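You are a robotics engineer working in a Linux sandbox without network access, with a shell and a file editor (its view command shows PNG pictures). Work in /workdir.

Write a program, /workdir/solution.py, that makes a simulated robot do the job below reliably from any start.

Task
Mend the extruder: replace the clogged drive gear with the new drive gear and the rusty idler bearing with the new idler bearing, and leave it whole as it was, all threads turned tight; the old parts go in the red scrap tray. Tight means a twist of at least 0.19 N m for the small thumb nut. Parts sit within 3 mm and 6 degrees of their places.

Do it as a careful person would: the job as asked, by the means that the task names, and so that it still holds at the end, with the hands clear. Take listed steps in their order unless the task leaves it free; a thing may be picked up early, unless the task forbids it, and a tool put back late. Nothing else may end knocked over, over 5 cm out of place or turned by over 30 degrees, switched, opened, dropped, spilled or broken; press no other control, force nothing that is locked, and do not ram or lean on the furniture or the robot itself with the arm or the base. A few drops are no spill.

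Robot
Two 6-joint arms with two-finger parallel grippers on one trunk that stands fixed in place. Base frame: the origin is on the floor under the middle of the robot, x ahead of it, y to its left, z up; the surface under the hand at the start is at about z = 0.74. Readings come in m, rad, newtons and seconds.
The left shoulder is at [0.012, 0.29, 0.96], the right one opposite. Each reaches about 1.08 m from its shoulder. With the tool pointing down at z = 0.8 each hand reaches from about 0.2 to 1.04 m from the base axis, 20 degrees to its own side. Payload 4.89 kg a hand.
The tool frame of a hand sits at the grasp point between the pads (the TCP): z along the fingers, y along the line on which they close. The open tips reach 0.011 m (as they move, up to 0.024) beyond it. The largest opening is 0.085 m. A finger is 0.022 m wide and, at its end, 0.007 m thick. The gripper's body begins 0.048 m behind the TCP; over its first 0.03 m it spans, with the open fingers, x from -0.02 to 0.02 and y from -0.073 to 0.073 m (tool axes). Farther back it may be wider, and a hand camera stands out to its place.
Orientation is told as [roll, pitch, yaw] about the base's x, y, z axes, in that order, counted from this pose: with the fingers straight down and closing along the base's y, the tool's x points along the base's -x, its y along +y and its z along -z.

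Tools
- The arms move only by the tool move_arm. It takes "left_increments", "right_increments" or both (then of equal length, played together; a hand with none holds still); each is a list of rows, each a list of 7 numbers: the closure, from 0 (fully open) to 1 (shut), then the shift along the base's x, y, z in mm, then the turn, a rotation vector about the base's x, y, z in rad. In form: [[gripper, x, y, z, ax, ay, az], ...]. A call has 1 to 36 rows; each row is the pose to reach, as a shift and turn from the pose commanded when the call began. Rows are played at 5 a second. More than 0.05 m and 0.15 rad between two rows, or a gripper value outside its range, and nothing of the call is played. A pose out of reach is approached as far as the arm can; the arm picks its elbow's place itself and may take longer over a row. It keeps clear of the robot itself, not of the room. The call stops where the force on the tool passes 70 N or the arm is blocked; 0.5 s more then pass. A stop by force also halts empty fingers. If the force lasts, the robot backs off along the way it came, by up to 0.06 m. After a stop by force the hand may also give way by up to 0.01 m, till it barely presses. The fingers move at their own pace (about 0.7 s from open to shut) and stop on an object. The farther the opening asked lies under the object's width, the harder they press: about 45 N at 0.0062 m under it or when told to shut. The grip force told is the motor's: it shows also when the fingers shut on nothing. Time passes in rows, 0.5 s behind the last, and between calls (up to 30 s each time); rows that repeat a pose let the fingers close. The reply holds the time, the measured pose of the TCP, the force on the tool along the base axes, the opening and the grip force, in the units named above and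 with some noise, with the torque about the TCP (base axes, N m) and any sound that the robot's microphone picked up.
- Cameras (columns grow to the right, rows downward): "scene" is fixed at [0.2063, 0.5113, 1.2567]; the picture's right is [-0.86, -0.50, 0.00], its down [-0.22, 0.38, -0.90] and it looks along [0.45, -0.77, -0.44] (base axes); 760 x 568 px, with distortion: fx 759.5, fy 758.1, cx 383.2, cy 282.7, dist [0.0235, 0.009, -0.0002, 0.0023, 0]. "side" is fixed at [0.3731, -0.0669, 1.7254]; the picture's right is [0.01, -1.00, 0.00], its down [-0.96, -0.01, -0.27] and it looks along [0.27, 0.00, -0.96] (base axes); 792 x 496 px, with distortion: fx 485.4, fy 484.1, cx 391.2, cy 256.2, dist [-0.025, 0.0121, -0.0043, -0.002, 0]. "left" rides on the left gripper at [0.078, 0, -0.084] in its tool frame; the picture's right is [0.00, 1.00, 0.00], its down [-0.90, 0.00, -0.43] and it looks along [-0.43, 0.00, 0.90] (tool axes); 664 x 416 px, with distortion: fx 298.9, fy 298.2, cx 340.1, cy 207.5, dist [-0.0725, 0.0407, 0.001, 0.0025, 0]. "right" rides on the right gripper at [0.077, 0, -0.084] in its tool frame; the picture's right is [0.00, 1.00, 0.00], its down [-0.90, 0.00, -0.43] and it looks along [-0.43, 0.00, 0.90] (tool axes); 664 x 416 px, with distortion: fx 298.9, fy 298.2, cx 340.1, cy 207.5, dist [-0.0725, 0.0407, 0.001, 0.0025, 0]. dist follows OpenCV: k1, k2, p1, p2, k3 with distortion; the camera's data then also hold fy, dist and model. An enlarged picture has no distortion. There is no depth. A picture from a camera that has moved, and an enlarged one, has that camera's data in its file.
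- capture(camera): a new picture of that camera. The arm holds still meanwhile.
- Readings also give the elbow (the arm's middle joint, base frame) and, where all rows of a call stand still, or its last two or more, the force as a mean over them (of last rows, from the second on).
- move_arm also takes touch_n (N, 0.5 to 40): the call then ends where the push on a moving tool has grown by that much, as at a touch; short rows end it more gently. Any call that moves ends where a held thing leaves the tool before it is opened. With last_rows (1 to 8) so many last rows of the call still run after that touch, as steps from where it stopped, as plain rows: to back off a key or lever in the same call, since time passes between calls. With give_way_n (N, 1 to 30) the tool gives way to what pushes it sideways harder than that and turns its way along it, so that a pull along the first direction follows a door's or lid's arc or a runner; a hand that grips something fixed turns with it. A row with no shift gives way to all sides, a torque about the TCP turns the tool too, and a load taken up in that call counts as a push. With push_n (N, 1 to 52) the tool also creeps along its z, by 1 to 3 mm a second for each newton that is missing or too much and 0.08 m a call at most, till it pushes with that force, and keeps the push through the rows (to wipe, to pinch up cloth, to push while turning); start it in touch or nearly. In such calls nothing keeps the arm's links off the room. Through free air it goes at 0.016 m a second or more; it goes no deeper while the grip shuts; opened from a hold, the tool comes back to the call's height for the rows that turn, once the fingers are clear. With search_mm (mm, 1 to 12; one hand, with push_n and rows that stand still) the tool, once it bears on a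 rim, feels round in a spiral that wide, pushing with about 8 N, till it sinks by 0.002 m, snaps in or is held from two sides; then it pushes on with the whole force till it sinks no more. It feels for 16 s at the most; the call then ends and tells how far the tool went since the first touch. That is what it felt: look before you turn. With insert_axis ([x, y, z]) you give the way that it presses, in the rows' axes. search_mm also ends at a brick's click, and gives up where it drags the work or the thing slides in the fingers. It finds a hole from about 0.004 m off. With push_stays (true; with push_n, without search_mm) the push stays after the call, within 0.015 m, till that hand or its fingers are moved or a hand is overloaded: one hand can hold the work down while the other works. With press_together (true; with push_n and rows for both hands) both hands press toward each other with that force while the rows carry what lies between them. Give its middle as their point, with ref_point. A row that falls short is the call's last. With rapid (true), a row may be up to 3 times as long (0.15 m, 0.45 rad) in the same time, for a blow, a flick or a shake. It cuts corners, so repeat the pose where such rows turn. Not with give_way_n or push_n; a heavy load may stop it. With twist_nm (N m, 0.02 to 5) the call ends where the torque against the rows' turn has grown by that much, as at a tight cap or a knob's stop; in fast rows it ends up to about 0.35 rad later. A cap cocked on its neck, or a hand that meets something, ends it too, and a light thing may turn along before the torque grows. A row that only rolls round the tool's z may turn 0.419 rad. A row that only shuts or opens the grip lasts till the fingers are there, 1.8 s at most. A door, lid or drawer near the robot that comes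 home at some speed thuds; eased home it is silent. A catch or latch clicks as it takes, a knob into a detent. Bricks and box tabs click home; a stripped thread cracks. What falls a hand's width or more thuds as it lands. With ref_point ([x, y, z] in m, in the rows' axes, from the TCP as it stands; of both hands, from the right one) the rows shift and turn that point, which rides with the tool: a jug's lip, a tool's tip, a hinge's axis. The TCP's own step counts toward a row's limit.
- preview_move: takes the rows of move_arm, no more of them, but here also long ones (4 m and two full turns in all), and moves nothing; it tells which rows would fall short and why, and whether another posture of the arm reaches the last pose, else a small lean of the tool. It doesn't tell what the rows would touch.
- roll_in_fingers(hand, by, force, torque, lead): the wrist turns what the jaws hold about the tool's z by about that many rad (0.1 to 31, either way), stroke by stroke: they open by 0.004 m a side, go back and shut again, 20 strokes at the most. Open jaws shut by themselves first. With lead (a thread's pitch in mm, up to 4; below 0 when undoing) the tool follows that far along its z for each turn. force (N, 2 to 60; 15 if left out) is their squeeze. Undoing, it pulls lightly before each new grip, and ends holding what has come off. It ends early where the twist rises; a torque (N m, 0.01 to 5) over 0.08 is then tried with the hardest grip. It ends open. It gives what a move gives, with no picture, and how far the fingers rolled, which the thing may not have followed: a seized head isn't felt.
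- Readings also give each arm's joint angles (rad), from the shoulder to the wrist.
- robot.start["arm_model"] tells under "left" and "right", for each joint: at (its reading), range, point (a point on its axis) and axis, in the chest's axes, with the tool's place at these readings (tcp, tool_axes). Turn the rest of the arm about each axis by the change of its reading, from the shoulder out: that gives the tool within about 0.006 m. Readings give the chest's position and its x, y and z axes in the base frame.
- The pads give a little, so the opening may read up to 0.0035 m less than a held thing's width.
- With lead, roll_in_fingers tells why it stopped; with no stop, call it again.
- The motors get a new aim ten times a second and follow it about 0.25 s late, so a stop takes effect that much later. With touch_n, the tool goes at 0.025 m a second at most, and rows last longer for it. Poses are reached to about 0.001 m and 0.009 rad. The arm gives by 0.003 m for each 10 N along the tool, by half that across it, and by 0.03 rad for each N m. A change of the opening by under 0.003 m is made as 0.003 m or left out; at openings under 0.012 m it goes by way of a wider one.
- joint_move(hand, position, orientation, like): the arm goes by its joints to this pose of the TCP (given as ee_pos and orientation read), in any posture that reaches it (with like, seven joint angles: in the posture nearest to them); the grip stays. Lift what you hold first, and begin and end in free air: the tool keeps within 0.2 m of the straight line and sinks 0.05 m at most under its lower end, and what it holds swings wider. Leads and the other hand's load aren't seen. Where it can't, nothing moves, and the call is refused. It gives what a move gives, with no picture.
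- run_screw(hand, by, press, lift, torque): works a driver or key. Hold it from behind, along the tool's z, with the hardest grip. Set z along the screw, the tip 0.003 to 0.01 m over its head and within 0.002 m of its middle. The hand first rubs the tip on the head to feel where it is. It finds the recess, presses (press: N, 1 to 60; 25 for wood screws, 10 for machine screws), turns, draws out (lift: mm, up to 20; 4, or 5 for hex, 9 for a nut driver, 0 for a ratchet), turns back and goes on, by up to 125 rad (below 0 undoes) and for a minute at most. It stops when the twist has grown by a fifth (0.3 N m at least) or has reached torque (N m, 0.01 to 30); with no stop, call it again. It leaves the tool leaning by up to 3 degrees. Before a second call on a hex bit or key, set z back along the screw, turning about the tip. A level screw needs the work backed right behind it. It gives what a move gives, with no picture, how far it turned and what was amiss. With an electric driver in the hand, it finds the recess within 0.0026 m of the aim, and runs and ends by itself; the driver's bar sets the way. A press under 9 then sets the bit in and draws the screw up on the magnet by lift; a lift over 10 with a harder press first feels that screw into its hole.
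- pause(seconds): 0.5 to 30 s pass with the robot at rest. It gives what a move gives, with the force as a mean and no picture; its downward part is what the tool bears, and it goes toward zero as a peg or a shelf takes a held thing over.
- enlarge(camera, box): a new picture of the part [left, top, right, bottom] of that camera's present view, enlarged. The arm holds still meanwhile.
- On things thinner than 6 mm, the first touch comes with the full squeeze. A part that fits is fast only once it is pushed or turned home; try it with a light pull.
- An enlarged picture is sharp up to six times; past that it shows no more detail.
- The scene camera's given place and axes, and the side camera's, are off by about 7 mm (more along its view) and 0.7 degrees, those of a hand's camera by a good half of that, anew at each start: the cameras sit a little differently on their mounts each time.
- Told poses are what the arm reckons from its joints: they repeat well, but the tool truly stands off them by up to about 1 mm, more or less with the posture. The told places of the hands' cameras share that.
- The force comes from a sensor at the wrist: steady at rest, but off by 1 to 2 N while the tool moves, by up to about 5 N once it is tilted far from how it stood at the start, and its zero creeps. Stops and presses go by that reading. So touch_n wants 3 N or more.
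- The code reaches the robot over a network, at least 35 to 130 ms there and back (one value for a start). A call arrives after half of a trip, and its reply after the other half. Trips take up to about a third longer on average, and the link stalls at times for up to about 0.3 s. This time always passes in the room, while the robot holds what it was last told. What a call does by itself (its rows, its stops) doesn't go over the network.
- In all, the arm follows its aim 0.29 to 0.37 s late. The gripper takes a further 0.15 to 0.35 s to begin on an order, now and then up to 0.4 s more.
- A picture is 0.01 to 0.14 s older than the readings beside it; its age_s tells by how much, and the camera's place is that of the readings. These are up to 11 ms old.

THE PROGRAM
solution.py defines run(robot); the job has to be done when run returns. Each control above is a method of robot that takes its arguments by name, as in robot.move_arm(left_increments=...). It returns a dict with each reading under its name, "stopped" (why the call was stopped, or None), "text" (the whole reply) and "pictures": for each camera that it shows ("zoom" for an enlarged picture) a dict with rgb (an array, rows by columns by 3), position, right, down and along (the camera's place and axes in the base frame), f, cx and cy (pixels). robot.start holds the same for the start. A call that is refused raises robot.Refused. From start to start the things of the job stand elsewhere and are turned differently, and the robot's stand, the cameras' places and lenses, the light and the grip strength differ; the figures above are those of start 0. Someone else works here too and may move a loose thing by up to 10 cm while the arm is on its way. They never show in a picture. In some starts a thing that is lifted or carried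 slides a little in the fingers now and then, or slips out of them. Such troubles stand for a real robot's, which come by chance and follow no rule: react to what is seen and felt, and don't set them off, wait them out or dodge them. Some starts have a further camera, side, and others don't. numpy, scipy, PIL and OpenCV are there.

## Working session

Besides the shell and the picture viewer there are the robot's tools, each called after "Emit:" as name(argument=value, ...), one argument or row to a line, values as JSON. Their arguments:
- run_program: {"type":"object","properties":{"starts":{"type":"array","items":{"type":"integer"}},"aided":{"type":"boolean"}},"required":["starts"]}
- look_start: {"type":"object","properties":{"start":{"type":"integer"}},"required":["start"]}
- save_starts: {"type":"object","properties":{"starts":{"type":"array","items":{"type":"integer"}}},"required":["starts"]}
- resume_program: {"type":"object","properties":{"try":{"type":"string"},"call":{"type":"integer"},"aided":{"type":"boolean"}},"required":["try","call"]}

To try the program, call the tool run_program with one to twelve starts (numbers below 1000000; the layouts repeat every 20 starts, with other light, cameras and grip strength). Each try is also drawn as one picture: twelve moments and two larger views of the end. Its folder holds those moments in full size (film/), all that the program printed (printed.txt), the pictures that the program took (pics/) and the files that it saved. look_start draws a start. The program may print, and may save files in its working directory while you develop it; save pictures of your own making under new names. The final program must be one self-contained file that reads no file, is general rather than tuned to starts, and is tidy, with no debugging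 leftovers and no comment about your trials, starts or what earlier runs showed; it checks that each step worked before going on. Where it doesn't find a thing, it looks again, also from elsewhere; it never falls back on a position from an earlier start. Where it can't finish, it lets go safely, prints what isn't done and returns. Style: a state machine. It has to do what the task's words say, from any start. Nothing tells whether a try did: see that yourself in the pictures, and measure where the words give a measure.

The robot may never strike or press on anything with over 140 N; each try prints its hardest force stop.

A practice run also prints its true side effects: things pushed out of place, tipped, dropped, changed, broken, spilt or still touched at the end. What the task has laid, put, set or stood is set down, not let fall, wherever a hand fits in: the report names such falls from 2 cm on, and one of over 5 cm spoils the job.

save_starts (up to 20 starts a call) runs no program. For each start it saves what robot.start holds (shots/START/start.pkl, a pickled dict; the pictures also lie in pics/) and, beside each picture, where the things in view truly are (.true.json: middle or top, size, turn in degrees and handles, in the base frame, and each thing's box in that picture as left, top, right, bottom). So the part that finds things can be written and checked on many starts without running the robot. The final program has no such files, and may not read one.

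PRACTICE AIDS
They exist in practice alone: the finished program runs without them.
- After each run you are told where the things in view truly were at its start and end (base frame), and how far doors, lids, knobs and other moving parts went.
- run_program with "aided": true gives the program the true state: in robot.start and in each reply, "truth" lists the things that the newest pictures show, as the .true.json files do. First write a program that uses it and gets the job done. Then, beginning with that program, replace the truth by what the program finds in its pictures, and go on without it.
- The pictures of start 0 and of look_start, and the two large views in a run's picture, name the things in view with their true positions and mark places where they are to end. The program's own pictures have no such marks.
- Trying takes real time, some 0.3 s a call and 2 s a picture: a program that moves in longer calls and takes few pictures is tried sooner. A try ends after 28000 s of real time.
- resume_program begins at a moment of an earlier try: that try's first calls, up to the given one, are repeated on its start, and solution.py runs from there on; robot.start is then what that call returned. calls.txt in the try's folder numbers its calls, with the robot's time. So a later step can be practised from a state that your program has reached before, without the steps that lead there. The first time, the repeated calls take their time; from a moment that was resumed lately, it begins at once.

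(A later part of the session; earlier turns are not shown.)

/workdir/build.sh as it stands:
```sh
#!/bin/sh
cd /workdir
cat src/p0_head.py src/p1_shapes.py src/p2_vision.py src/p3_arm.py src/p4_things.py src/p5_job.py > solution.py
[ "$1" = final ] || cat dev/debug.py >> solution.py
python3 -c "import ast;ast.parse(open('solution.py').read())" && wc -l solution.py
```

```bash
cd /workdir && sed -n 420,804p src/p5_job.py
```

```text
        def above(grip):
            return grip.pose.backed(max(0.05, arm.table + self.TRAVEL - grip.pose.at[2]))

        grip = self.best_grip(arm, part, 0.0)
        self.failed_grips.append(grip.pose)
        self.go(arm, above(grip), grip.width + 20 * MM)
        self.measure_part(arm, part, 14 * MM)
        self.measure_neighbours(arm, part)
        self.failed_grips.pop()
        grip = self.best_grip(arm, part, arm.aim.yaw)
        self.failed_grips.append(grip.pose)
        if arm.aim.angle_to(grip.pose) > 0.1:
            self.go(arm, above(grip), grip.width + 20 * MM)
        arm.move(grip.pose.backed(30 * MM), width=grip.width + 12 * MM, careful=True)
        self.measure_part(arm, part, 4 * MM)
        grip = min(part.grips(self.ground(arm, part.middle)),
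                   key=lambda new: norm(new.pose.at - grip.pose.at) + 0.03 * new.pose.angle_to(grip.pose))
        if arm.aim.angle_to(grip.pose) > 0.2:
            raise Trouble(f"the {part.name} has turned over")
        self.close_on(arm, part, grip.pose, grip.width)
        arm.hold(part, part.pose, grip.width)
        perched, part.pose = part.middle[2] > arm.table + 0.035, None
        if perched or grip.pose.tilt > 0.2:
            arm.move(arm.aim.raised(45 * MM) if perched else arm.aim.backed(45 * MM), settle=False, careful=True)
        self.failed_grips.clear()
        return arm

    @staticmethod
    def handy(arm):
        """Whether the held part is upright in the fingers, and about as deep as is usual."""
        lift = -arm.grip.at[2] - finger_length(arm.bite)
        return arm.grip.tilt < 0.25 and abs(lift - arm.held.lift) < 5.5 * MM

    def fetch(self, part, goal):
        """Get the part, upright, into a hand that reaches the goal, and tell which."""
        for _ in range(10):
            arm = next((arm for arm in self.arms if arm.held is part), None)
            if not arm:
                self.pick(part, goal)
            elif self.handy(arm) and arm.reaches(goal):
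                return arm
            elif part is self.cover and arm.grip.tilt > 1.0:
                self.hand_over(arm)
            else:
                self.park_part(arm)
        raise Trouble(f"cannot get the {part.name} upright")

    def hand_over(self, giver):
        """Pass the cover to the other hand, which takes it a quarter turn nearer to upright."""
        cover, taker = self.cover, self.other(giver)
        offer, take = (Pose([0.47, 0.0, TABLE + 0.17], turn([-arm.sign * np.pi / 4, 0, 0])) for arm in (giver, taker))

        def choose(offers):
            held = giver.grip.inverse()
            pairs = [(offer, hold) for offer in offers for hold in cover.holds
                     if hold.pose.tilt < held.tilt - 1.0 and abs(hold.pose.at[0] - held.at[0]) > 37 * MM
                     and take.angle_to(offer * giver.grip * hold.pose) < 0.6]
            if not pairs:
                raise Trouble("the other hand has no room on the cover")
            return pairs[0]

        offer, _ = choose([offer, offer * HALF_TURN])
        self.go(giver, offer)
        self.measure_grip(giver)
        _, hold = choose([offer])
        grip = giver.pose * giver.grip * hold.pose
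        self.travel(taker, grip.backed(0.08), hold.width + 16 * MM)
        taker.move(grip, careful=True)
        taker.set_fingers(0.0)
        if abs(taker.opening - hold.width) > 2.5 * MM:
            raise Trouble("the other hand did not get hold of the cover")
        giver.held = None
        taker.hold(cover, taker.aim * hold.pose.inverse(), hold.width)
        giver.set_fingers(giver.bite + 16 * MM)
        giver.move(giver.aim.backed(0.08), settle=False)

    def let_go(self, arm, spare=8 * MM, lost=False):
        part, arm.held = arm.held, None
        part.pose, part.mounted, part.lost = arm.pose * arm.grip, False, lost
        arm.set_fingers(arm.bite + spare)

    def lowered(self, arm, point, yaw):
        """The hand's pose that sets its part down there, tipped as far toward standing as the table allows."""
        axis = arm.grip.axes[:, 2]
        pitch = wrap(np.arctan2(-axis[0], axis[2]) - 0.7, np.pi) + 0.7
        hand = Pose.level(ORIGIN.at, yaw, np.clip(pitch, -0.45, 1.0) if abs(axis[1]) < 0.7 else 0.0)
        lowest = at_height(hand(arm.grip(arm.held.centre)), hand(arm.points())[:, 2].min())
        return Pose(at_height(point, self.ground(arm, at_height(point, TABLE + 0.02))) - lowest, hand.axes)

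    def set_down(self, arm, point, yaw):
        self.go(arm, self.lowered(arm, point, yaw).raised(0.045))
        self.measure_grip(arm)
        pose = self.lowered(arm, point, yaw)
        arm.move(pose.raised(20 * MM), settle=False)
        if not arm.feel(pose.raised(-10 * MM), step=2 * MM) or arm.aim.at[2] > pose.at[2] + 12 * MM:
            raise Trouble(f"the {arm.held.name} did not come to rest where it should")
        self.let_go(arm)
        arm.move(arm.aim.backed(30 * MM), settle=False)

    def park_part(self, arm):
        """Set the held part down on a free piece of table, well in from the edge and near the extruder."""
        room = self.room(self.spots + 6 * MM * UP) - arm.held.shape.solids[0].half_x
        merits = (10 * np.minimum(room, 0.065) + 10 * np.minimum(self.inland, 0.13)
                  - apart(self.spots, self.body.pose.at + [-0.12, -0.06, 0]))
        merits[~(arm.reaches(self.spots) & self.worker.reaches(self.spots))] = -9
        for spot in self.spots[np.argsort(-merits)[:90:3]]:
            if self.lowered(arm, spot, 0.0).tilt > 0.6:
                yaws = arm.sign * np.array([1.2, 0.7])
            else:
                yaws = arm.aim.yaw + np.array([0, 1, -1, 2, -2]) * np.pi / 4
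            for yaw in yaws:
                if arm.can_turn_to(yaw, spot) and self.room(self.lowered(arm, spot, yaw)(arm.points())).min() > 0.02:
                    return self.set_down(arm, spot, yaw)
        raise Trouble(f"there is no room to set the {arm.held.name} down")

    # ---- working on the extruder ---------------------------------------------

    def draw_off(self, arm, part, drag, wiggles=0):
        """Draw the gripped part up off its peg, with too light a pull to lift the extruder.

        Where it takes more than `drag` it is turned to and fro, so many times at most.  False if it holds out.
        """
        arm.play([arm.aim] * 3)
        start, unloaded, standing = arm.aim, arm.force[2], self.placed(part)
        arm.hold(part, standing, part.width)
        step, easy = 1.2 * MM, 0
        while easy < 3:
            arm.play([arm.aim.raised(step)] * 3)
            step, easy = 2 * MM, easy + 1
            if unloaded - arm.force[2] > drag:
                if not wiggles:
                    arm.held = None
                    arm.move(Pose(at_height(start.at, arm.pose.at[2]), start.axes), settle=False)
                    return False
                axis = Pose(standing.at)
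                swing = 0.11 * (-1) ** wiggles
                sides = [axis.nudged(np.r_[0, 0, 0, yaw * UP]) * axis.inverse() * arm.aim for yaw in (swing, -swing)]
                arm.play(([sides[0]] * 2 + [sides[1]] * 2) * 3 + [arm.aim] * 3)
                step, easy, wiggles = (self.PULL - unloaded + arm.force[2]) * arm.GIVE, 0, wiggles - 1
        clear = start.raised(arm.table + part.entry + 5 * MM - standing.at[2])
        if clear.at[2] > arm.aim.at[2] and arm.feel(clear, 2.5 * MM, 6.0):
            raise Trouble(f"the {part.name} jams on its peg")
        part.mounted, part.pose = False, None
        return True

    def put_on(self, part):
        """Fetch the part, lead it down its peg as far as the fingers can, let go, and tell the arm."""
        arm = self.fetch(part, self.body.pose.at)
        self.visit(arm, part, aside=0.07 * (part is self.cover))
        if not self.measure_grip(arm) or not self.handy(arm):
            raise Trouble(f"the {part.name} sits badly in the fingers")
        yaw = arm.aim.yaw + arm.grip.yaw
        if part is self.cover:
            yaw = self.body.pose.yaw + np.pi * np.round((yaw - self.body.pose.yaw) / np.pi)
            depth = DECK_TOP - 4 * MM
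        elif part in self.nuts:
            depth = COVER_TOP + self.THREAD + 0.5 * MM
        else:
            depth = max(part.seat.at[2], FITTING_TOP + MM + arm.grip.at[2] + finger_length(part.width))

        def over(height):
            return Pose.level(self.body.pose(at_height(part.seat.at, height)), yaw) * arm.grip.inverse()

        def foot():
            return self.body.pose.inverse()(arm.pose(arm.grip.at))[2]

        arm.move(over(STUD_TOP + 4 * MM))
        if part.entry < STUD_TOP:
            arm.move(over(part.entry + 4 * MM), careful=True)
        if arm.feel(over(min(depth, part.entry - part.catch - MM))) and foot() > part.entry - part.catch:
            arm.push(9, 3, search_mm=2.5)
            if foot() > part.entry - part.catch:
                raise Trouble(f"the {part.name} did not go onto its peg")
        if part is self.cover and foot() > DECK_TOP + 3 * MM:
            arm.push(12, 18)
        part.rise = foot() - part.seat.at[2]
        self.let_go(arm, 6 * MM)
        part.mounted = True
        return arm

    def press_home(self, arm, part):
        """Press on the part's top with the finger tips, one each side of its middle."""
        self.visit(arm, part, 12.5 * MM)
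        outward = np.sign(part.seat.at[0]) * 3 * MM
        top = Pose.level(self.body.pose(part.seat([outward, 0, part.height + finger_length(0)])), self.axis_yaw(arm))
        arm.move(top.raised(part.rise + 6 * MM), careful=True)
        arm.feel(top.raised(-4 * MM), step=2 * MM)
        part.rise = arm.pose.at[2] - top.at[2]
        for force in (12 if part.rise < 1 * MM or part is self.cover else 36, 50):
            part.rise = arm.push(force, 18).at[2] - top.at[2]
            if part.rise < 1 * MM:
                break
        if abs(part.rise) > 1.5 * MM:
            part.mounted, part.lost = False, True
            raise Trouble(f"the {part.name} is not in its seat")
        part.rise = 0.0

    def wrist_end(self, arm, nut, end):
        """The hand's pose on a mounted nut, with the wrist at one end of its range."""
        foot = self.placed(nut).at
        return nut.upright_grip(foot, arm.middle_yaw(foot) + end * arm.WRIST_RANGE)

    def wind_to(self, arm, pose):
        """With the fingers open, roll the wrist round to this pose."""
        middle = arm.middle_yaw(pose.at)
        angle = wrap(pose.yaw - middle) - wrap(arm.aim.yaw - middle)
        rows = arm.roll(arm.aim, angle)
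        arm.play(rows + arm.line(rows[-1], pose))

    def grip_nut(self, arm, nut, end):
        self.wind_to(arm, self.wrist_end(arm, nut, end).raised(0.025))
        self.close_on(arm, nut, self.wrist_end(arm, nut, end), nut.width)

    def tighten(self, arm, nut):
        """Turn in small steps till the twist is enough; False if the nut still runs freely."""
        arm.play([arm.aim] * 2, nut.width + 8 * MM)
        zero = arm.reading("torque")[2]
        arm.set_fingers(0.0)
        twists = []
        for _ in range(16):
            arm.play([arm.aim.nudged(np.r_[0, 0, 0, -0.05 * UP])] * 2)
            twists.append(arm.reading("torque")[2] - zero)
            if min(twists[-2:]) > self.TIGHT - 0.04 and twists[-1] > self.TIGHT:
                break
        arm.set_fingers(nut.width + 8 * MM)
        tight = np.mean(twists[-2:]) > self.TIGHT_ENOUGH
        if not tight:
            self.wind_to(arm, self.wrist_end(arm, nut, 1))
        return tight

    def scrapped(self, part):
        return part.pose and not part.mounted and (
            SCRAP_TRAY.edges[0].side_distance(self.scrap.pose.inverse()(part.middle)) < -9 * MM)

    # ---- the states ----------------------------------------------------------

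    def survey(self):
        for arm in self.arms:
            arm.move(Pose(at_height(arm.aim.at, max(arm.aim.at[2], TABLE + self.OVER_LEAFLET)), arm.aim.axes),
                     settle=False)
        views = []
        for arm, pose, _ in reversed(list(islice(self.outlooks(), 3))):
            views.append(self.overlook(arm, pose))
            arm.wood = views[-1].wood = wood_tint(views[-1])
        self.spots, self.inland = table_top(views)

    def calibrate(self, arm):
        """Learn how the camera sits from views round the extruder, and the table's height from a touch."""
        shape, matches = self.body_shape(with_parts=True), []
        for yaw, offset in ((0.0, [0.0, -0.03, 0.26]), (-1.6, [0.02, 0.0, 0.16]),
                            (0.0, [0.02, 0.04, 0.16]), (1.6, [0.02, 0.0, 0.16])):
            guess = Pose.level(at_height(self.body.pose.at, arm.table), self.body.pose.yaw)
            self.go(arm, Pose.level(guess.at, -arm.sign * yaw) * Pose(offset), arm.WIDEST)
            view = arm.look(guess(padded(self.body.hull, 10 * MM)))
            rough = self.locate(view, shape, guess, 0.025, 0.04, 0.02)
            fit = refine([view], shape, rough.pose, [0.01, 0.01, 0.01, 0.02, 0.02, 0.05])
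            self.confirm(self.body, Fit(guess, fit.quality))
            matches.append(match(view, shape, fit.pose, 0.4 * MM))

        def solve(pose, rise):
            mount = arm.mount
            for tolerance in (20 * MM, 3 * MM, 0.5 * MM, 0.3 * MM):
                pose, mount = adjust(matches, pose, mount, [0.1, 0.1, rise, 0, 0, 0.1] + [0.008] * 3 + [0.015] * 3,
                                     tolerance)
            if max(np.median(np.abs(misfit(found, pose, mount))) for found in matches) > 0.45 * MM:
                raise Trouble("the views of the extruder do not agree")
            return pose, mount

        pose, _ = solve(guess, 1 * MM)
        top = Pose.level(pose([0, 0, COVER_TOP + finger_length(0)]), arm.aim.yaw)
        arm.move(top.raised(0.04), width=0.0, settle=False)
        arm.move(top.raised(12 * MM), settle=False)
        if not arm.feel(top.raised(-12 * MM)):
            raise Trouble("the fingers did not find the cover")
        table = arm.pose.at[2] - finger_length(0) - COVER_TOP
        arm.move(arm.aim.raised(0.05), settle=False)
        self.body.pose, arm.mount = solve(Pose(at_height(pose.at, table), pose.axes), 0)
        arm.table = table

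    def take_nut_off(self, nut):
        if nut.mounted:
            arm = self.worker
            self.visit(arm, nut, nut.width + 10 * MM)
            self.grip_nut(arm, nut, -1)
            sweep = 2 * arm.WRIST_RANGE
            lead, undone = self.PITCH * sweep / (2 * np.pi), nut.rise
            while True:
                arm.play(arm.roll(arm.aim, sweep, lead))
                undone += lead
                nut.rise = min(undone, self.THREAD)
                if undone > self.THREAD + 0.5 * MM and self.draw_off(arm, nut, 2.5):
                    break
                if undone > self.THREAD + 4 * MM:
                    raise Trouble(f"the {nut.name} does not come off")
                back = [arm.aim] + arm.roll(arm.aim, -sweep)
                arm.play(back + back[-1:], [nut.width + 8 * MM] * len(back) + [0.0])
            self.park_part(arm)

    def take_cover_off(self):
        arm, cover = self.worker, self.cover
        if cover.mounted:
            self.visit(arm, cover, cover.width + 12 * MM)
            grip = cover.upright_grip(self.placed(cover).at, self.axis_yaw(arm))
            arm.move(grip.raised(0.02), settle=False, careful=True)
            self.close_on(arm, cover, grip, cover.width)
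            if not self.draw_off(arm, cover, 6.0):
                raise Trouble("the cover does not come off")
            self.park_part(arm)

    def tell_ends(self):
        """The extruder looks alike from both ends while it is closed; now the old parts tell them apart."""
        arm = self.worker
        self.visit(arm, self.cover, 0.04)
        view = arm.look(self.body.pose(self.cover.seat(self.cover.hull)))
        merits = [sum(refine([view], part.shape, pose * part.seat, [MM, MM, 0, 0, 0, 0], 0.5 * MM).quality
                      for part in (self.old_gear, self.old_bearing))
                  for pose in (self.body.pose, self.body.pose * HALF_TURN)]
        if abs(merits[0] - merits[1]) < 0.2:
            raise Trouble("cannot tell the old gear from the old bearing")
        if merits[1] > merits[0]:
            self.body.pose = self.body.pose * HALF_TURN
            for nut in self.nuts:
                nut.seat = Pose(HALF_TURN(nut.seat.at))
        self.ends_known = True

    def scrap_part(self, part):
        if part.mounted:
            arm = self.worker
            self.visit(arm, part, part.width + 8 * MM)
            yaw = self.axis_yaw(arm)
            outward = 7 * MM * np.sign(part.seat.at[0]) * np.cos(yaw - self.body.pose.yaw)
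            grip = part.upright_grip(self.placed(part).at, yaw, outward).raised(MM - part.lift)
            grip = grip.raised(max(0.0, DECK_TOP + 2 * MM - part.seat.at[2] - part.rise))
            arm.move(grip.raised(0.022), careful=True)
            self.close_on(arm, part, grip, part.width)
            if not self.draw_off(arm, part, 2.5, wiggles=40):
                raise Trouble(f"the {part.name} does not come off")
        if not self.scrapped(part):
            arm = self.fetch(part, self.scrap.pose.at)
            self.measure_tray(arm)
            spots = self.scrap.pose([[x * MM, 0, 10 * MM] for x in (-22, 22)])
            self.set_down(arm, spots[self.room(spots, self.scrap).argmax()], 0.0)

    def fit_part(self, part):
        self.press_home(self.worker if part.mounted else self.put_on(part), part)

    def put_nut_on(self, nut):
        arm = self.worker if nut.mounted else self.put_on(nut)
        met = nut.rise < 0.3 * MM
        self.measure_nut(arm, nut)
        self.grip_nut(arm, nut, 1)
        sweep = 2 * arm.WRIST_RANGE
        for _ in range(12):
            if met and self.tighten(arm, nut):
                break
            drop = min(self.PITCH * sweep / (2 * np.pi), nut.rise)
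            nut.rise -= drop
            met = arm.play([arm.aim] + arm.roll(arm.aim, -sweep, -drop), nut.width - 3 * MM, twist_nm=0.1)
            arm.set_fingers(nut.width + 8 * MM)
            self.wind_to(arm, self.wrist_end(arm, nut, 1))
        else:
            raise Trouble(f"the {nut.name} does not come tight")
        self.measure_nut(arm, nut)
        if nut.rise > 1.2 * MM:
            raise Trouble(f"the {nut.name} is tight but not down on the cover")
        nut.rise = 0.0

    def measure_nut(self, arm, nut):
        self.visit(arm, nut, nut.width + 10 * MM)
        self.look_at_peg(arm, nut)
        if nut.lost:
            raise Trouble(f"the {nut.name} is not on its stud")

    def inspect_scrap(self):
        for part in (self.old_gear, self.old_bearing):
            self.scrap_part(part)
            arm = max(self.arms, key=lambda arm: -apart(arm.base, self.scrap.pose.at))
            self.measure_tray(arm)
            self.measure_part(arm, part, 10 * MM)
            if not self.scrapped(part):
                raise Trouble(f"the {part.name} is not in the scrap tray")


def run(robot):
    Job(robot).run()
```

```bash
cd /workdir && cat dev/drop.py; cat dev/debug.py; cat dev/lg.py; cat dev/rs.py; cat dev/stop.py; cat dev/v2.py
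```

```text
# test fixture: open the fingers in mid-carry now and then
_rng=np.random.default_rng(int(_tm.time()*1000)%2**31); _ND=[0]; _LAST=[-99]
def _play3(s,poses,widths=None,**k):
    if s.held and not k and _where().startswith('move<travel') and len(poses)>3 and _ND[0]<_MAXD and _rng.random()<_PD.get(s.held.name.split()[-1],0)*(1 if _NC[0]-_LAST[0]>45 else 0.1):
        _ND[0]+=1; _LAST[0]=_NC[0]; n=int(_rng.integers(0,max(1,len(poses)-4))); poses=poses[:n+5]
        _log('##',f'[{_NC[0]}]','DROP',s.held.name,_r(poses[min(n+2,len(poses)-1)].at,1000,0))
        _play2(s,poses,[0.0]*n+[s.bite+8*MM]*(len(poses)-n))
        return _play2(s,[s.aim],0.0)
    return _play2(s,poses,widths,**k)
Arm.play=_play3
_MAXD=6; _PD=dict(nut=.35,cover=.5,gear=.35,bearing=.35)


# ======================= development instrumentation =======================
import pickle as _pk, time as _tm, traceback as _tb, builtins as _bi, sys as _sys, base64 as _b64, zlib as _zl
_LOG=open('log.txt','w'); _DATA=[]; _T={}; _J=[None]; _T0=_tm.time(); _NC=[0]; _SN={}; _RESUME=None
np.set_printoptions(suppress=True,linewidth=250)
def _log(*a): _bi.print(*a,file=_LOG,flush=True)
def _enc(v): return ('POSE',v.at,v.axes) if isinstance(v,Pose) else ('THING',v.name) if isinstance(v,Thing) else v
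def _dec(v,j): return v if not(isinstance(v,tuple) and isinstance(v[0],str)) else Pose(v[1],v[2]) if v[0]=='POSE' else [t for t in j.things if t.name==v[1]][0]
def _snap(trouble):
    j=_J[0]
    g=lambda o,ks:{k:_enc(getattr(o,k)) for k in ks.split() if hasattr(o,k)}
    _SN[_NC[0]]=_pk.dumps(dict(call=_NC[0],things=[g(t,'pose lost mounted rise seat') for t in j.things],arms=[g(a,'base aim width camera mount table wood held grip bite') for a in j.arms],job=dict(g(j,'spots inland ends_known state'),attempts=j.attempts+trouble),readings={k:v for k,v in j.right.readings.items() if k not in('pictures','truth')}))
    _pk.dump(_SN,open('snaps.pkl','wb'))
def print(*a):
    t=_J[0].right.readings['clock'] if _J[0] else 0
    _log('##',f'[{_NC[0]}]',t,*a)
    if not str(a[0]).startswith('done'): _bi.print(f'[{_NC[0]}]',t,*[str(x)[:150] for x in a])
    if isinstance(_sys.exc_info()[1],ValueError): _log(_tb.format_exc())
    _snap(int(str(a[0]).startswith('trouble')))
def _r(x,k=1,n=1): return np.round(np.asarray(x,float)*k,n).tolist()
class _Rob:
    def __init__(s,r): s._r=r; s.start=r.start; s.Refused=r.Refused
    def __getattr__(s,name):
        def f(**k):
            _NC[0]+=1
            o=getattr(s._r,name)(**k); t=o.get('truth') or []
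            for x in (t['things'] if isinstance(t,dict) else t): _T[x['name']]=x
            s.last=o
            if name in('capture','enlarge'):
                p=dict(list(o['pictures'].values())[0]); p['png']=cv2.imencode('.png',p.pop('rgb'))[1]; j=_J[0]
                a=getattr(j,k['camera'],None) if j else None
                if isinstance(a,Arm):
                    _DATA.append(dict(call=_NC[0],hand=a.side,pic=p,pos=a.pose.at,R=a.pose.axes@np.diag([-1.,1,-1]),opening=a.opening,mount=(a.mount.at,a.mount.axes),camera=(a.camera.at,a.camera.axes),table=a.table,wood=a.wood,truth=list(t['things'] if isinstance(t,dict) else t),held=a.held and a.held.name,grip=a.grip and (a.grip.at,a.grip.axes),fits=[]))
                _log(f'[{_NC[0]}] pic #{len(_DATA)-1}',name,k.get('box'))
            return o
        return f
def _where():
    return '<'.join([f.name for f in _tb.extract_stack()[::-1] if not f.name.startswith(('_','<')) and f.name not in('f','run','best','search','attempt','play')][:3])
_play=Arm.play
def _play2(s,poses,widths=None,**k):
    try: return _play(s,poses,widths,**k)
    finally:
        o=s.robot.__dict__.get('last',{})
        extra=' | '.join(l for l in o.get('text','').split('chest axes')[-1].split('\n')[1:] if l and not l.startswith('stopped'))[:200]
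        _log(f'[{_NC[0]}]',s.readings['clock'],s.side[0],_where(),len(poses),k or '','p',_r(s.pose.at,1000),'e',_r(s.pose.at-poses[-1].at,1000),'o',_r(s.reading('orientation'),1,3),'F',_r(s.force),'Tz',s.reading('torque')[2],'w',_r(s.opening,1000),s.readings[s.side+'_finger_force'],(o.get('stopped') or '')[:110],extra)
Arm.play=_play2
_refine=refine
def _refine2(views,shape,pose,doubt,reach=1.2*MM):
    f=_refine(views,shape,pose,doubt,reach)
    nm={id(v):k for k,v in globals().items() if isinstance(v,Shape)}.get(id(shape),'BODY')
    _log('    fit',_where(),nm,'q',round(f.quality,2),_r(f.pose.at,1000,2),'rpy',_r(Rotation.from_matrix(f.pose.axes).as_euler('xyz',degrees=True)))
    if _DATA: _DATA[-1]['fits'].append((nm,[tuple(map(float,p)) for p in shape.edges],[tuple(map(float,p)) for p in shape.solids],f.pose.at,f.pose.axes,f.quality,_where()))
    return f
refine=_refine2
def _script(j): j.run()
def run(robot):
    try:
        r=_Rob(robot)
        if _RESUME:
            sn=_pk.loads(_zl.decompress(_b64.b64decode(_RESUME))); _NC[0]=sn['call']
            r.start={**sn['readings'],'pictures':{},**{k:v for k,v in robot.start.items() if k!='pictures'}}
            r.start['pictures']={}
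        j=_J[0]=Job(r)
        if _RESUME:
            for o,d in zip([*j.things,*j.arms,j],[*sn['things'],*sn['arms'],sn['job']]):
                for k,v in d.items(): setattr(o,k,_dec(v,j))
        _script(j)
    except Exception:
        _log(_tb.format_exc()); _bi.print(_tb.format_exc()[-700:])
    finally:
        _pk.dump(_DATA,open('data.pkl','wb')); _bi.print('real',round(_tm.time()-_T0),'cpu',round(_tm.process_time()),'pics',len(_DATA))
# lg.py RUN fromcall tocall [width] : compact log, best fit per picture only
import sys,glob,re
L=open(glob.glob(f'/workdir/runs/{sys.argv[1]}*/log.txt')[0]).read().split('\n'); a,b=int(sys.argv[2]),int(sys.argv[3]); W=int(sys.argv[4]) if len(sys.argv)>4 else 170
skip=sys.argv[5] if len(sys.argv)>5 else None
out=[];n=0;fits=[]
def flush():
    global fits
    if fits and out:
        f=max(fits,key=lambda l:float(l.split(' q ')[1].split()[0])); out[-1]+=' '+re.sub(r'^\s*fit ','',f).replace(', ',',')
    fits=[]
for l in L:
    m=re.match(r'(## )?\[(\d+)\]',l)
    if m: flush(); n=int(m[2])
    if not a<=n<=b: continue
    if l.startswith('    fit'): fits.append(l); continue
    l=re.sub(r'stopped in row (\d+) \([a-z ]*\): ',r'STOP\1 ',l); l=re.sub('the force on the tool changed by.*','touch',l); l=re.sub('; the commanded pose.*','',l).replace(', ',',').replace("{'touch_n': 4.0}",'').replace("{'touch_n': 6}",'')
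    l=re.sub(r' enlarge \[.*','',l).replace(' capture None',' full'); l=re.sub(r' e \[-?0\.\d,-?0\.\d,-?0\.\d\]','',l); l=re.sub(r'(o \[)-?0\.0(0\d?|1\d?)?,-?0\.0(0\d?|1\d?)?,',r'\1',l)
    out.append(l)
flush()
print('\n'.join(l[:W] for l in out if not(skip and re.search(skip,l))))
# rs.py RUN [CALL [script.py]] : list snapshots, or build solution.py for resume_program
import sys,glob,pickle,zlib,base64,os
d=glob.glob(f'/workdir/runs/{sys.argv[1]}*')[0]; sn=pickle.load(open(d+'/snaps.pkl','rb'))
if len(sys.argv)<3:
    os.system(f'grep "^##" {d}/log.txt | cut -c1-170')
else:
    os.system('/workdir/build.sh')
    with open('/workdir/solution.py','a') as f:
        f.write(f'_RESUME={base64.b64encode(zlib.compress(sn[int(sys.argv[2])]))!r}\n')
        if len(sys.argv)>3: f.write(open(sys.argv[3]).read())
    print(os.path.basename(d),sys.argv[2])
def _script(j):
    n=j.state+_STEPS; st=j.states()[:n]; j.states=lambda:st; j.run()
exec(open('/workdir/dev/v1.py').read())
def rview(d):
    told=camera_pose(d['pic']); hand=told*Pose(*d['camera']).inverse()
    bl=[hand(p.shell(8*MM)) for p in finger_solids(d['opening'])]
    if d['held']:
        sh=NUT if 'nut' in d['held'] else COVER if 'cover' in d['held'] else GEAR if 'gear' in d['held'] else BEARING
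        if not (d['fits'] and 'measure_grip' in d['fits'][0][6]): bl+=[hand(Pose(*d['grip'])(p.shell(8*MM))) for p in sh.solids]
    if d['fits'] and 'measure_grip' in d['fits'][0][6]:
        return View(d['pic'],Pose(*d['camera']),Pose(*d['mount']),[p.shell(8*MM) for p in finger_solids(d['opening'])])
    return View(d['pic'],told,Pose(*d['mount']),bl,0. if d.get('wood') is None else d['wood'])
def fshape(f):
    return globals()[f[0]] if f[0]!='BODY' else Shape([Prism(*p) for p in f[1]],[Prism(*p) for p in f[2]])
def show(items,cols=2,W=900,gamma=0.6,k=-1):
    ims=[];lab=[];C={}
    for run,i in items:
        D=C.get(run) or C.setdefault(run,load(glob.glob(f'/workdir/runs/{run}*/data.pkl')[0])); d=D[i]; v=rview(d)
        if d['fits']: f=max(d['fits'],key=lambda f:f[5]); ims.append(draw(v,fshape(f),Pose(f[3],f[4]),gamma=gamma)); lab.append(f'{run} #{i} {f[0]} {f[5]:.2f}')
        else: ims.append(d['pic']['rgb']); lab.append(f'{run} #{i}')
    mont(ims,cols,W,labels=lab)
if __name__=='__main__' and len(sys.argv)>2:
    a=sys.argv[3:]; show([(x.split(':')[0],int(i)) for x in a for i in x.split(':')[1].split(',')],int(sys.argv[1]),int(sys.argv[2]))
```

```bash
cd /workdir && ./build.sh && cat dev/drop.py >> solution.py
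```

```text
1771 solution.py
```

Emit:
run_program(
  starts=[203,206,210,300,301,302],
  aided=true,
)

```text
start 203: the program ran to its end; ended at 1962 s after 863 calls; force stops 0; side effects: ex idler old was dropped, not set down; picture: runs/027_start203/film.png
truly, at the start (base frame, m): extruder body middle [0.581, 0.014, 0.787], turned -98.0 degrees; new drive gear middle [0.695, 0.042, 0.747], turned -169.0 degrees; new idler bearing middle [0.622, 0.291, 0.749], turned 53.0 degrees; extruder cover middle [0.581, 0.014, 0.807], turned -98.0 degrees; small thumb nut middle [0.587, 0.051, 0.826], turned -98.0 degrees; small thumb nut middle [0.576, -0.022, 0.826], turned -98.0 degrees; clogged drive gear middle [0.583, 0.025, 0.801], turned -98.0 degrees; rusty idler bearing middle [0.58, 0.003, 0.801], turned -98.0 degrees; red scrap tray top [0.655, -0.28, 0.744], turned -88.0 degrees; scrap tray middle [0.655, -0.28, 0.752], turned -88.0 degrees; extruder spares tray middle [0.644, 0.225, 0.744], turned -96.0 degrees; leaflet middle [0.887, 0.019, 0.873], turned -93.0 degrees
truly, at the end (base frame, m): extruder body middle [0.574, 0.011, 0.787], turned -95.0 degrees; new drive gear middle [0.575, 0.022, 0.801], turned -55.0 degrees; new idler bearing middle [0.573, 0.0, 0.801], turned 77.0 degrees; extruder cover middle [0.574, 0.011, 0.807], turned -95.0 degrees; small thumb nut middle [0.577, 0.048, 0.826], turned 83.0 degrees; small thumb nut middle [0.571, -0.026, 0.826], turned 122.0 degrees; clogged drive gear middle [0.662, -0.273, 0.751], turned 173.0 degrees; rusty idler bearing middle [0.658, -0.292, 0.749], turned -159.0 degrees; red scrap tray top [0.655, -0.28, 0.744], turned -88.0 degrees; scrap tray middle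 [0.655, -0.28, 0.752], turned -88.0 degrees; extruder spares tray middle [0.644, 0.225, 0.744], turned -96.0 degrees
[107] 263.3 trouble at 'take the second thumb nut off': the second thumb nut slipped out of the right hand
[144] 326.1 trouble at 'scrap the clogged gear': the clogged gear slipped out of the right hand
[200] 451.1 trouble at 'scrap the rusty bearing': the rusty bearing slipped out of the right hand
[237] 529.8 trouble at 'fit the new bearing': the new bearing slipped out of the left hand
[403] 913.1 trouble at 'tighten the second thumb nut': the second thumb nut does not come tight
[469] 1063.0 trouble at 'tighten the second thumb nut': the second thumb nut does not come tight
[534] 1210.3 trouble at 'tighten the second thumb nut': the second thumb nut does not come tight
[599] 1358.4 trouble at 'tighten the second thumb nut': the second thumb nut does not come tight
[664] 1506.2 trouble at 'tighten the second thumb nut': the second thumb nut does not come tight
[729] 1653.7 trouble at 'tighten the second thumb nut': the second thumb nut does not come tight
[794] 1802.3 trouble at 'tighten the second thumb nut': the second thumb nut does not come tight
[859] 1951.2 trouble at 'tighten the second thumb nut': the second thumb nut does not come tight
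[863] 1962.3 NOT DONE: tighten the second thumb nut
[863] 1962.3 NOT DONE: check that the first thumb nut is still tight
[863] 1962.3 NOT DONE: check that the old parts are in the scrap tray
real 2604 cpu 62 pics 89

start 206: the program ran to its end; ended at 1885 s after 837 calls; force stops 0; side effects: none; picture: runs/027_start206/film.png
truly, at the start (base frame, m): extruder body middle [0.474, 0.077, 0.787], turned -70.0 degrees; new drive gear middle [0.623, 0.112, 0.747], turned -5.0 degrees; new idler bearing middle [0.594, 0.393, 0.749], turned -38.0 degrees; extruder cover middle [0.474, 0.077, 0.807], turned -70.0 degrees; small thumb nut middle [0.461, 0.112, 0.826], turned -70.0 degrees; small thumb nut middle [0.487, 0.042, 0.826], turned -70.0 degrees; clogged drive gear middle [0.47, 0.087, 0.801], turned -70.0 degrees; rusty idler bearing middle [0.478, 0.067, 0.801], turned -70.0 degrees; red scrap tray top [0.569, -0.101, 0.744], turned -63.0 degrees; extruder spares tray middle [0.568, 0.344, 0.744], turned -89.0 degrees; scrap tray middle [0.569, -0.101, 0.752], turned -63.0 degrees; leaflet middle [0.793, 0.064, 0.873], turned -85.0 degrees
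truly, at the end (base frame, m): extruder body middle [0.472, 0.078, 0.787], turned -69.0 degrees; new drive gear middle [0.468, 0.088, 0.801], turned 162.0 degrees; new idler bearing middle [0.476, 0.067, 0.801], turned -107.0 degrees; extruder cover middle [0.472, 0.078, 0.807], turned -69.0 degrees; small thumb nut middle [0.458, 0.113, 0.826], turned 51.0 degrees; small thumb nut middle [0.485, 0.043, 0.826], turned 148.0 degrees; clogged drive gear middle [0.579, -0.12, 0.751], turned 0.0 degrees; rusty idler bearing middle [0.559, -0.081, 0.749], turned -1.0 degrees; red scrap tray top [0.569, -0.101, 0.744], turned -63.0 degrees; extruder spares tray middle [0.568, 0.344, 0.744], turned -89.0 degrees
[103] 252.3 trouble at 'take the second thumb nut off': the second thumb nut slipped out of the right hand
[204] 449.5 trouble at 'fit the new gear': the new gear slipped out of the left hand
[378] 840.9 trouble at 'tighten the second thumb nut': the second thumb nut does not come tight
[443] 988.2 trouble at 'tighten the second thumb nut': the second thumb nut does not come tight
[508] 1133.8 trouble at 'tighten the second thumb nut': the second thumb nut does not come tight
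[573] 1281.5 trouble at 'tighten the second thumb nut': the second thumb nut does not come tight
[638] 1429.8 trouble at 'tighten the second thumb nut': the second thumb nut does not come tight
[703] 1576.8 trouble at 'tighten the second thumb nut': the second thumb nut does not come tight
[768] 1724.9 trouble at 'tighten the second thumb nut': the second thumb nut does not come tight
[833] 1873.7 trouble at 'tighten the second thumb nut': the second thumb nut does not come tight
[837] 1885.1 NOT DONE: tighten the second thumb nut
[837] 1885.1 NOT DONE: check that the first thumb nut is still tight
[837] 1885.1 NOT DONE: check that the old parts are in the scrap tray
real 2568 cpu 34 pics 82

start 210: the program ran to its end; ended at 1478 s after 682 calls; force stops 0; side effects: none; picture: runs/027_start210/film.png
truly, at the start (base frame, m): extruder body middle [0.602, -0.018, 0.787], turned -106.0 degrees; new drive gear middle [0.491, -0.139, 0.747], turned 64.0 degrees; new idler bearing middle [0.508, -0.024, 0.745], turned -97.0 degrees; extruder cover middle [0.602, -0.018, 0.807], turned -106.0 degrees; small thumb nut middle [0.612, 0.018, 0.826], turned -106.0 degrees; small thumb nut middle [0.591, -0.053, 0.826], turned -106.0 degrees; clogged drive gear middle [0.605, -0.007, 0.801], turned -106.0 degrees; rusty idler bearing middle [0.599, -0.028, 0.801], turned -106.0 degrees; red scrap tray top [0.58, -0.292, 0.744], turned -108.0 degrees; extruder spares tray middle [0.593, 0.207, 0.744], turned -99.0 degrees; scrap tray middle [0.58, -0.292, 0.752], turned -108.0 degrees
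truly, at the end (base frame, m): extruder body middle [0.6, -0.019, 0.787], turned -107.0 degrees; new drive gear middle [0.604, -0.008, 0.801], turned 143.0 degrees; new idler bearing middle [0.597, -0.029, 0.801], turned -23.0 degrees; extruder cover middle [0.6, -0.019, 0.807], turned -107.0 degrees; small thumb nut middle [0.466, 0.067, 0.746], turned 152.0 degrees; small thumb nut middle [0.59, -0.054, 0.826], turned 148.0 degrees; clogged drive gear middle [0.573, -0.313, 0.751], turned -180.0 degrees; rusty idler bearing middle [0.603, -0.289, 0.749], turned -172.0 degrees; red scrap tray top [0.58, -0.292, 0.744], turned -108.0 degrees; scrap tray middle [0.58, -0.292, 0.752], turned -108.0 degrees; extruder spares tray middle [0.593, 0.207, 0.744], turned -99.0 degrees
[101] 242.5 trouble at 'take the second thumb nut off': the second thumb nut slipped out of the right hand
[180] 391.1 trouble at 'scrap the rusty bearing': the rusty bearing slipped out of the right hand
[202] 434.7 trouble at 'fit the new gear': the new gear slipped out of the right hand
[273] 574.5 trouble at 'tighten the first thumb nut': the first thumb nut is not where it was
[289] 603.7 trouble at 'tighten the first thumb nut': the first thumb nut slipped out of the right hand
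[353] 748.1 trouble at 'tighten the first thumb nut': the first thumb nut does not come tight
[418] 891.6 trouble at 'tighten the first thumb nut': the first thumb nut does not come tight
[483] 1036.0 trouble at 'tighten the first thumb nut': the first thumb nut does not come tight
[548] 1181.3 trouble at 'tighten the first thumb nut': the first thumb nut does not come tight
[613] 1324.1 trouble at 'tighten the first thumb nut': the first thumb nut does not come tight
[678] 1467.2 trouble at 'tighten the first thumb nut': the first thumb nut does not come tight
[682] 1477.7 NOT DONE: tighten the first thumb nut
[682] 1477.7 NOT DONE: tighten the second thumb nut
[682] 1477.7 NOT DONE: check that the first thumb nut is still tight
[682] 1477.7 NOT DONE: check that the old parts are in the scrap tray
real 2094 cpu 48 pics 84

start 300: the program ran to its end; ended at 781 s after 331 calls; force stops 0; side effects: ex gear old was dropped, not set down; picture: runs/027_start300/film.png
truly, at the start (base frame, m): extruder body middle [0.549, -0.067, 0.787], turned -152.0 degrees; new drive gear middle [0.665, -0.197, 0.747], turned -149.0 degrees; new idler bearing middle [0.721, 0.106, 0.749], turned 66.0 degrees; extruder cover middle [0.549, -0.067, 0.807], turned -152.0 degrees; small thumb nut middle [0.582, -0.05, 0.826], turned -152.0 degrees; small thumb nut middle [0.516, -0.084, 0.826], turned -152.0 degrees; clogged drive gear middle [0.559, -0.062, 0.801], turned -152.0 degrees; rusty idler bearing middle [0.539, -0.072, 0.801], turned -152.0 degrees; red scrap tray top [0.69, -0.353, 0.744], turned -73.0 degrees; scrap tray middle [0.69, -0.353, 0.752], turned -73.0 degrees; extruder spares tray middle [0.668, 0.143, 0.744], turned -91.0 degrees
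truly, at the end (base frame, m): extruder body middle [0.548, -0.059, 0.787], turned -146.0 degrees; new drive gear middle [0.665, -0.197, 0.747], turned -149.0 degrees; new idler bearing middle [0.721, 0.106, 0.749], turned 66.0 degrees; extruder cover middle [0.425, 0.054, 0.753], turned -152.0 degrees; small thumb nut middle [0.427, -0.2, 0.746], turned 72.0 degrees; small thumb nut middle [0.472, -0.111, 0.746], turned 139.0 degrees; clogged drive gear middle [0.59, -0.136, 0.749], turned 180.0 degrees; rusty idler bearing middle [0.539, -0.065, 0.801], turned -146.0 degrees; red scrap tray top [0.69, -0.353, 0.744], turned -73.0 degrees; scrap tray middle [0.69, -0.353, 0.752], turned -73.0 degrees
[70] 156.1 trouble at 'take the first thumb nut off': the first thumb nut slipped out of the right hand
[139] 308.5 trouble at 'scrap the clogged gear': the clogged gear slipped out of the right hand
[176] 397.2 trouble at 'scrap the clogged gear': the fingers did not close on the clogged gear
[209] 472.3 trouble at 'scrap the clogged gear': the clogged gear is not where it was
[243] 562.0 trouble at 'scrap the clogged gear': the clogged gear is not where it was
[285] 673.9 trouble at 'scrap the clogged gear': the fingers met something on their way to the clogged gear
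[293] 688.2 trouble at 'scrap the clogged gear': the clogged gear is not where it was
[314] 731.9 trouble at 'scrap the clogged gear': the clogged gear is not where it was
[330] 774.3 trouble at 'scrap the clogged gear': the clogged gear is not where it was
[331] 780.6 NOT DONE: scrap the clogged gear
[331] 780.6 NOT DONE: scrap the rusty bearing
[331] 780.6 NOT DONE: fit the new gear
[331] 780.6 NOT DONE: fit the new bearing
[331] 780.6 NOT DONE: fit the cover
[331] 780.6 NOT DONE: tighten the first thumb nut
[331] 780.6 NOT DONE: tighten the second thumb nut
[331] 780.6 NOT DONE: check that the first thumb nut is still tight
[331] 780.6 NOT DONE: check that the old parts are in the scrap tray
real 1216 cpu 341 pics 160

start 301: the program ran to its end; ended at 1020 s after 454 calls; force stops 0; side effects: none; picture: runs/027_start301/film.png
truly, at the start (base frame, m): extruder body middle [0.543, -0.109, 0.787], turned -40.0 degrees; new drive gear middle [0.597, 0.295, 0.751], turned 151.0 degrees; new idler bearing middle [0.568, 0.046, 0.745], turned -31.0 degrees; extruder cover middle [0.543, -0.109, 0.807], turned -40.0 degrees; small thumb nut middle [0.515, -0.085, 0.826], turned -40.0 degrees; small thumb nut middle [0.572, -0.132, 0.826], turned -40.0 degrees; clogged drive gear middle [0.535, -0.102, 0.801], turned -40.0 degrees; rusty idler bearing middle [0.552, -0.116, 0.801], turned -40.0 degrees; red scrap tray top [0.643, -0.321, 0.744], turned -93.0 degrees; scrap tray middle [0.643, -0.321, 0.752], turned -93.0 degrees; extruder spares tray middle [0.612, 0.215, 0.744], turned -102.0 degrees; leaflet middle [0.837, -0.023, 0.873], turned -93.0 degrees
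truly, at the end (base frame, m): extruder body middle [0.544, -0.113, 0.787], turned -40.0 degrees; new drive gear middle [0.536, -0.106, 0.801], turned 37.0 degrees; new idler bearing middle [0.553, -0.121, 0.801], turned -71.0 degrees; extruder cover middle [0.544, -0.113, 0.807], turned 139.0 degrees; small thumb nut middle [0.516, -0.089, 0.826], turned -97.0 degrees; small thumb nut middle [0.572, -0.137, 0.826], turned -142.0 degrees; clogged drive gear middle [0.642, -0.343, 0.751], turned 0.0 degrees; rusty idler bearing middle [0.644, -0.3, 0.749], turned -1.0 degrees; red scrap tray top [0.643, -0.321, 0.744], turned -93.0 degrees; scrap tray middle [0.643, -0.321, 0.752], turned -93.0 degrees; extruder spares tray middle [0.612, 0.215, 0.744], turned -102.0 degrees
[76] 171.0 trouble at 'take the first thumb nut off': the first thumb nut slipped out of the right hand
[127] 304.1 trouble at 'take the cover off': the cover slipped out of the right hand
[257] 571.2 trouble at 'fit the cover': the cover is not where it was
[280] 631.6 trouble at 'fit the cover': the cover slipped out of the right hand
real 1487 cpu 95 pics 92

start 302: the program ran to its end; ended at 1042 s after 487 calls; force stops 0; side effects: ex idler old was dropped, not set down; picture: runs/027_start302/film.png
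truly, at the start (base frame, m): extruder body middle [0.565, -0.022, 0.787], turned -60.0 degrees; new drive gear middle [0.723, 0.224, 0.751], turned 110.0 degrees; new idler bearing middle [0.659, 0.097, 0.745], turned 140.0 degrees; extruder cover middle [0.565, -0.022, 0.807], turned -60.0 degrees; small thumb nut middle [0.547, 0.01, 0.826], turned -60.0 degrees; small thumb nut middle [0.584, -0.054, 0.826], turned -60.0 degrees; clogged drive gear middle [0.56, -0.012, 0.801], turned -60.0 degrees; rusty idler bearing middle [0.571, -0.031, 0.801], turned -60.0 degrees; red scrap tray top [0.668, -0.257, 0.744], turned -82.0 degrees; extruder spares tray middle [0.677, 0.264, 0.744], turned -90.0 degrees; scrap tray middle [0.668, -0.257, 0.752], turned -82.0 degrees; leaflet middle [0.913, 0.001, 0.873], turned -103.0 degrees
truly, at the end (base frame, m): extruder body middle [0.567, -0.023, 0.787], turned -64.0 degrees; new drive gear middle [0.562, -0.013, 0.801], turned 50.0 degrees; new idler bearing middle [0.572, -0.033, 0.801], turned 76.0 degrees; extruder cover middle [0.567, -0.023, 0.807], turned 117.0 degrees; small thumb nut middle [0.55, 0.01, 0.826], turned -27.0 degrees; small thumb nut middle [0.583, -0.056, 0.826], turned -159.0 degrees; clogged drive gear middle [0.671, -0.279, 0.751], turned 0.0 degrees; rusty idler bearing middle [0.671, -0.249, 0.749], turned -69.0 degrees; red scrap tray top [0.668, -0.257, 0.744], turned -82.0 degrees; scrap tray middle [0.668, -0.257, 0.752], turned -82.0 degrees; extruder spares tray middle [0.677, 0.264, 0.744], turned -90.0 degrees
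[124] 295.5 trouble at 'take the cover off': the cover slipped out of the right hand
[201] 442.1 trouble at 'scrap the rusty bearing': the rusty bearing slipped out of the right hand
[216] 468.9 trouble at 'scrap the rusty bearing': the rusty bearing slipped out of the right hand
[274] 582.0 trouble at 'fit the cover': the cover slipped out of the left hand
[300] 635.6 trouble at 'fit the cover': the cover slipped out of the left hand
[313] 674.3 trouble at 'fit the cover': the other hand has no room on the cover
[319] 684.2 trouble at 'fit the cover': the cover did not come to rest where it should
[325] 693.0 trouble at 'fit the cover': the cover did not come to rest where it should
real 1528 cpu 87 pics 104
```

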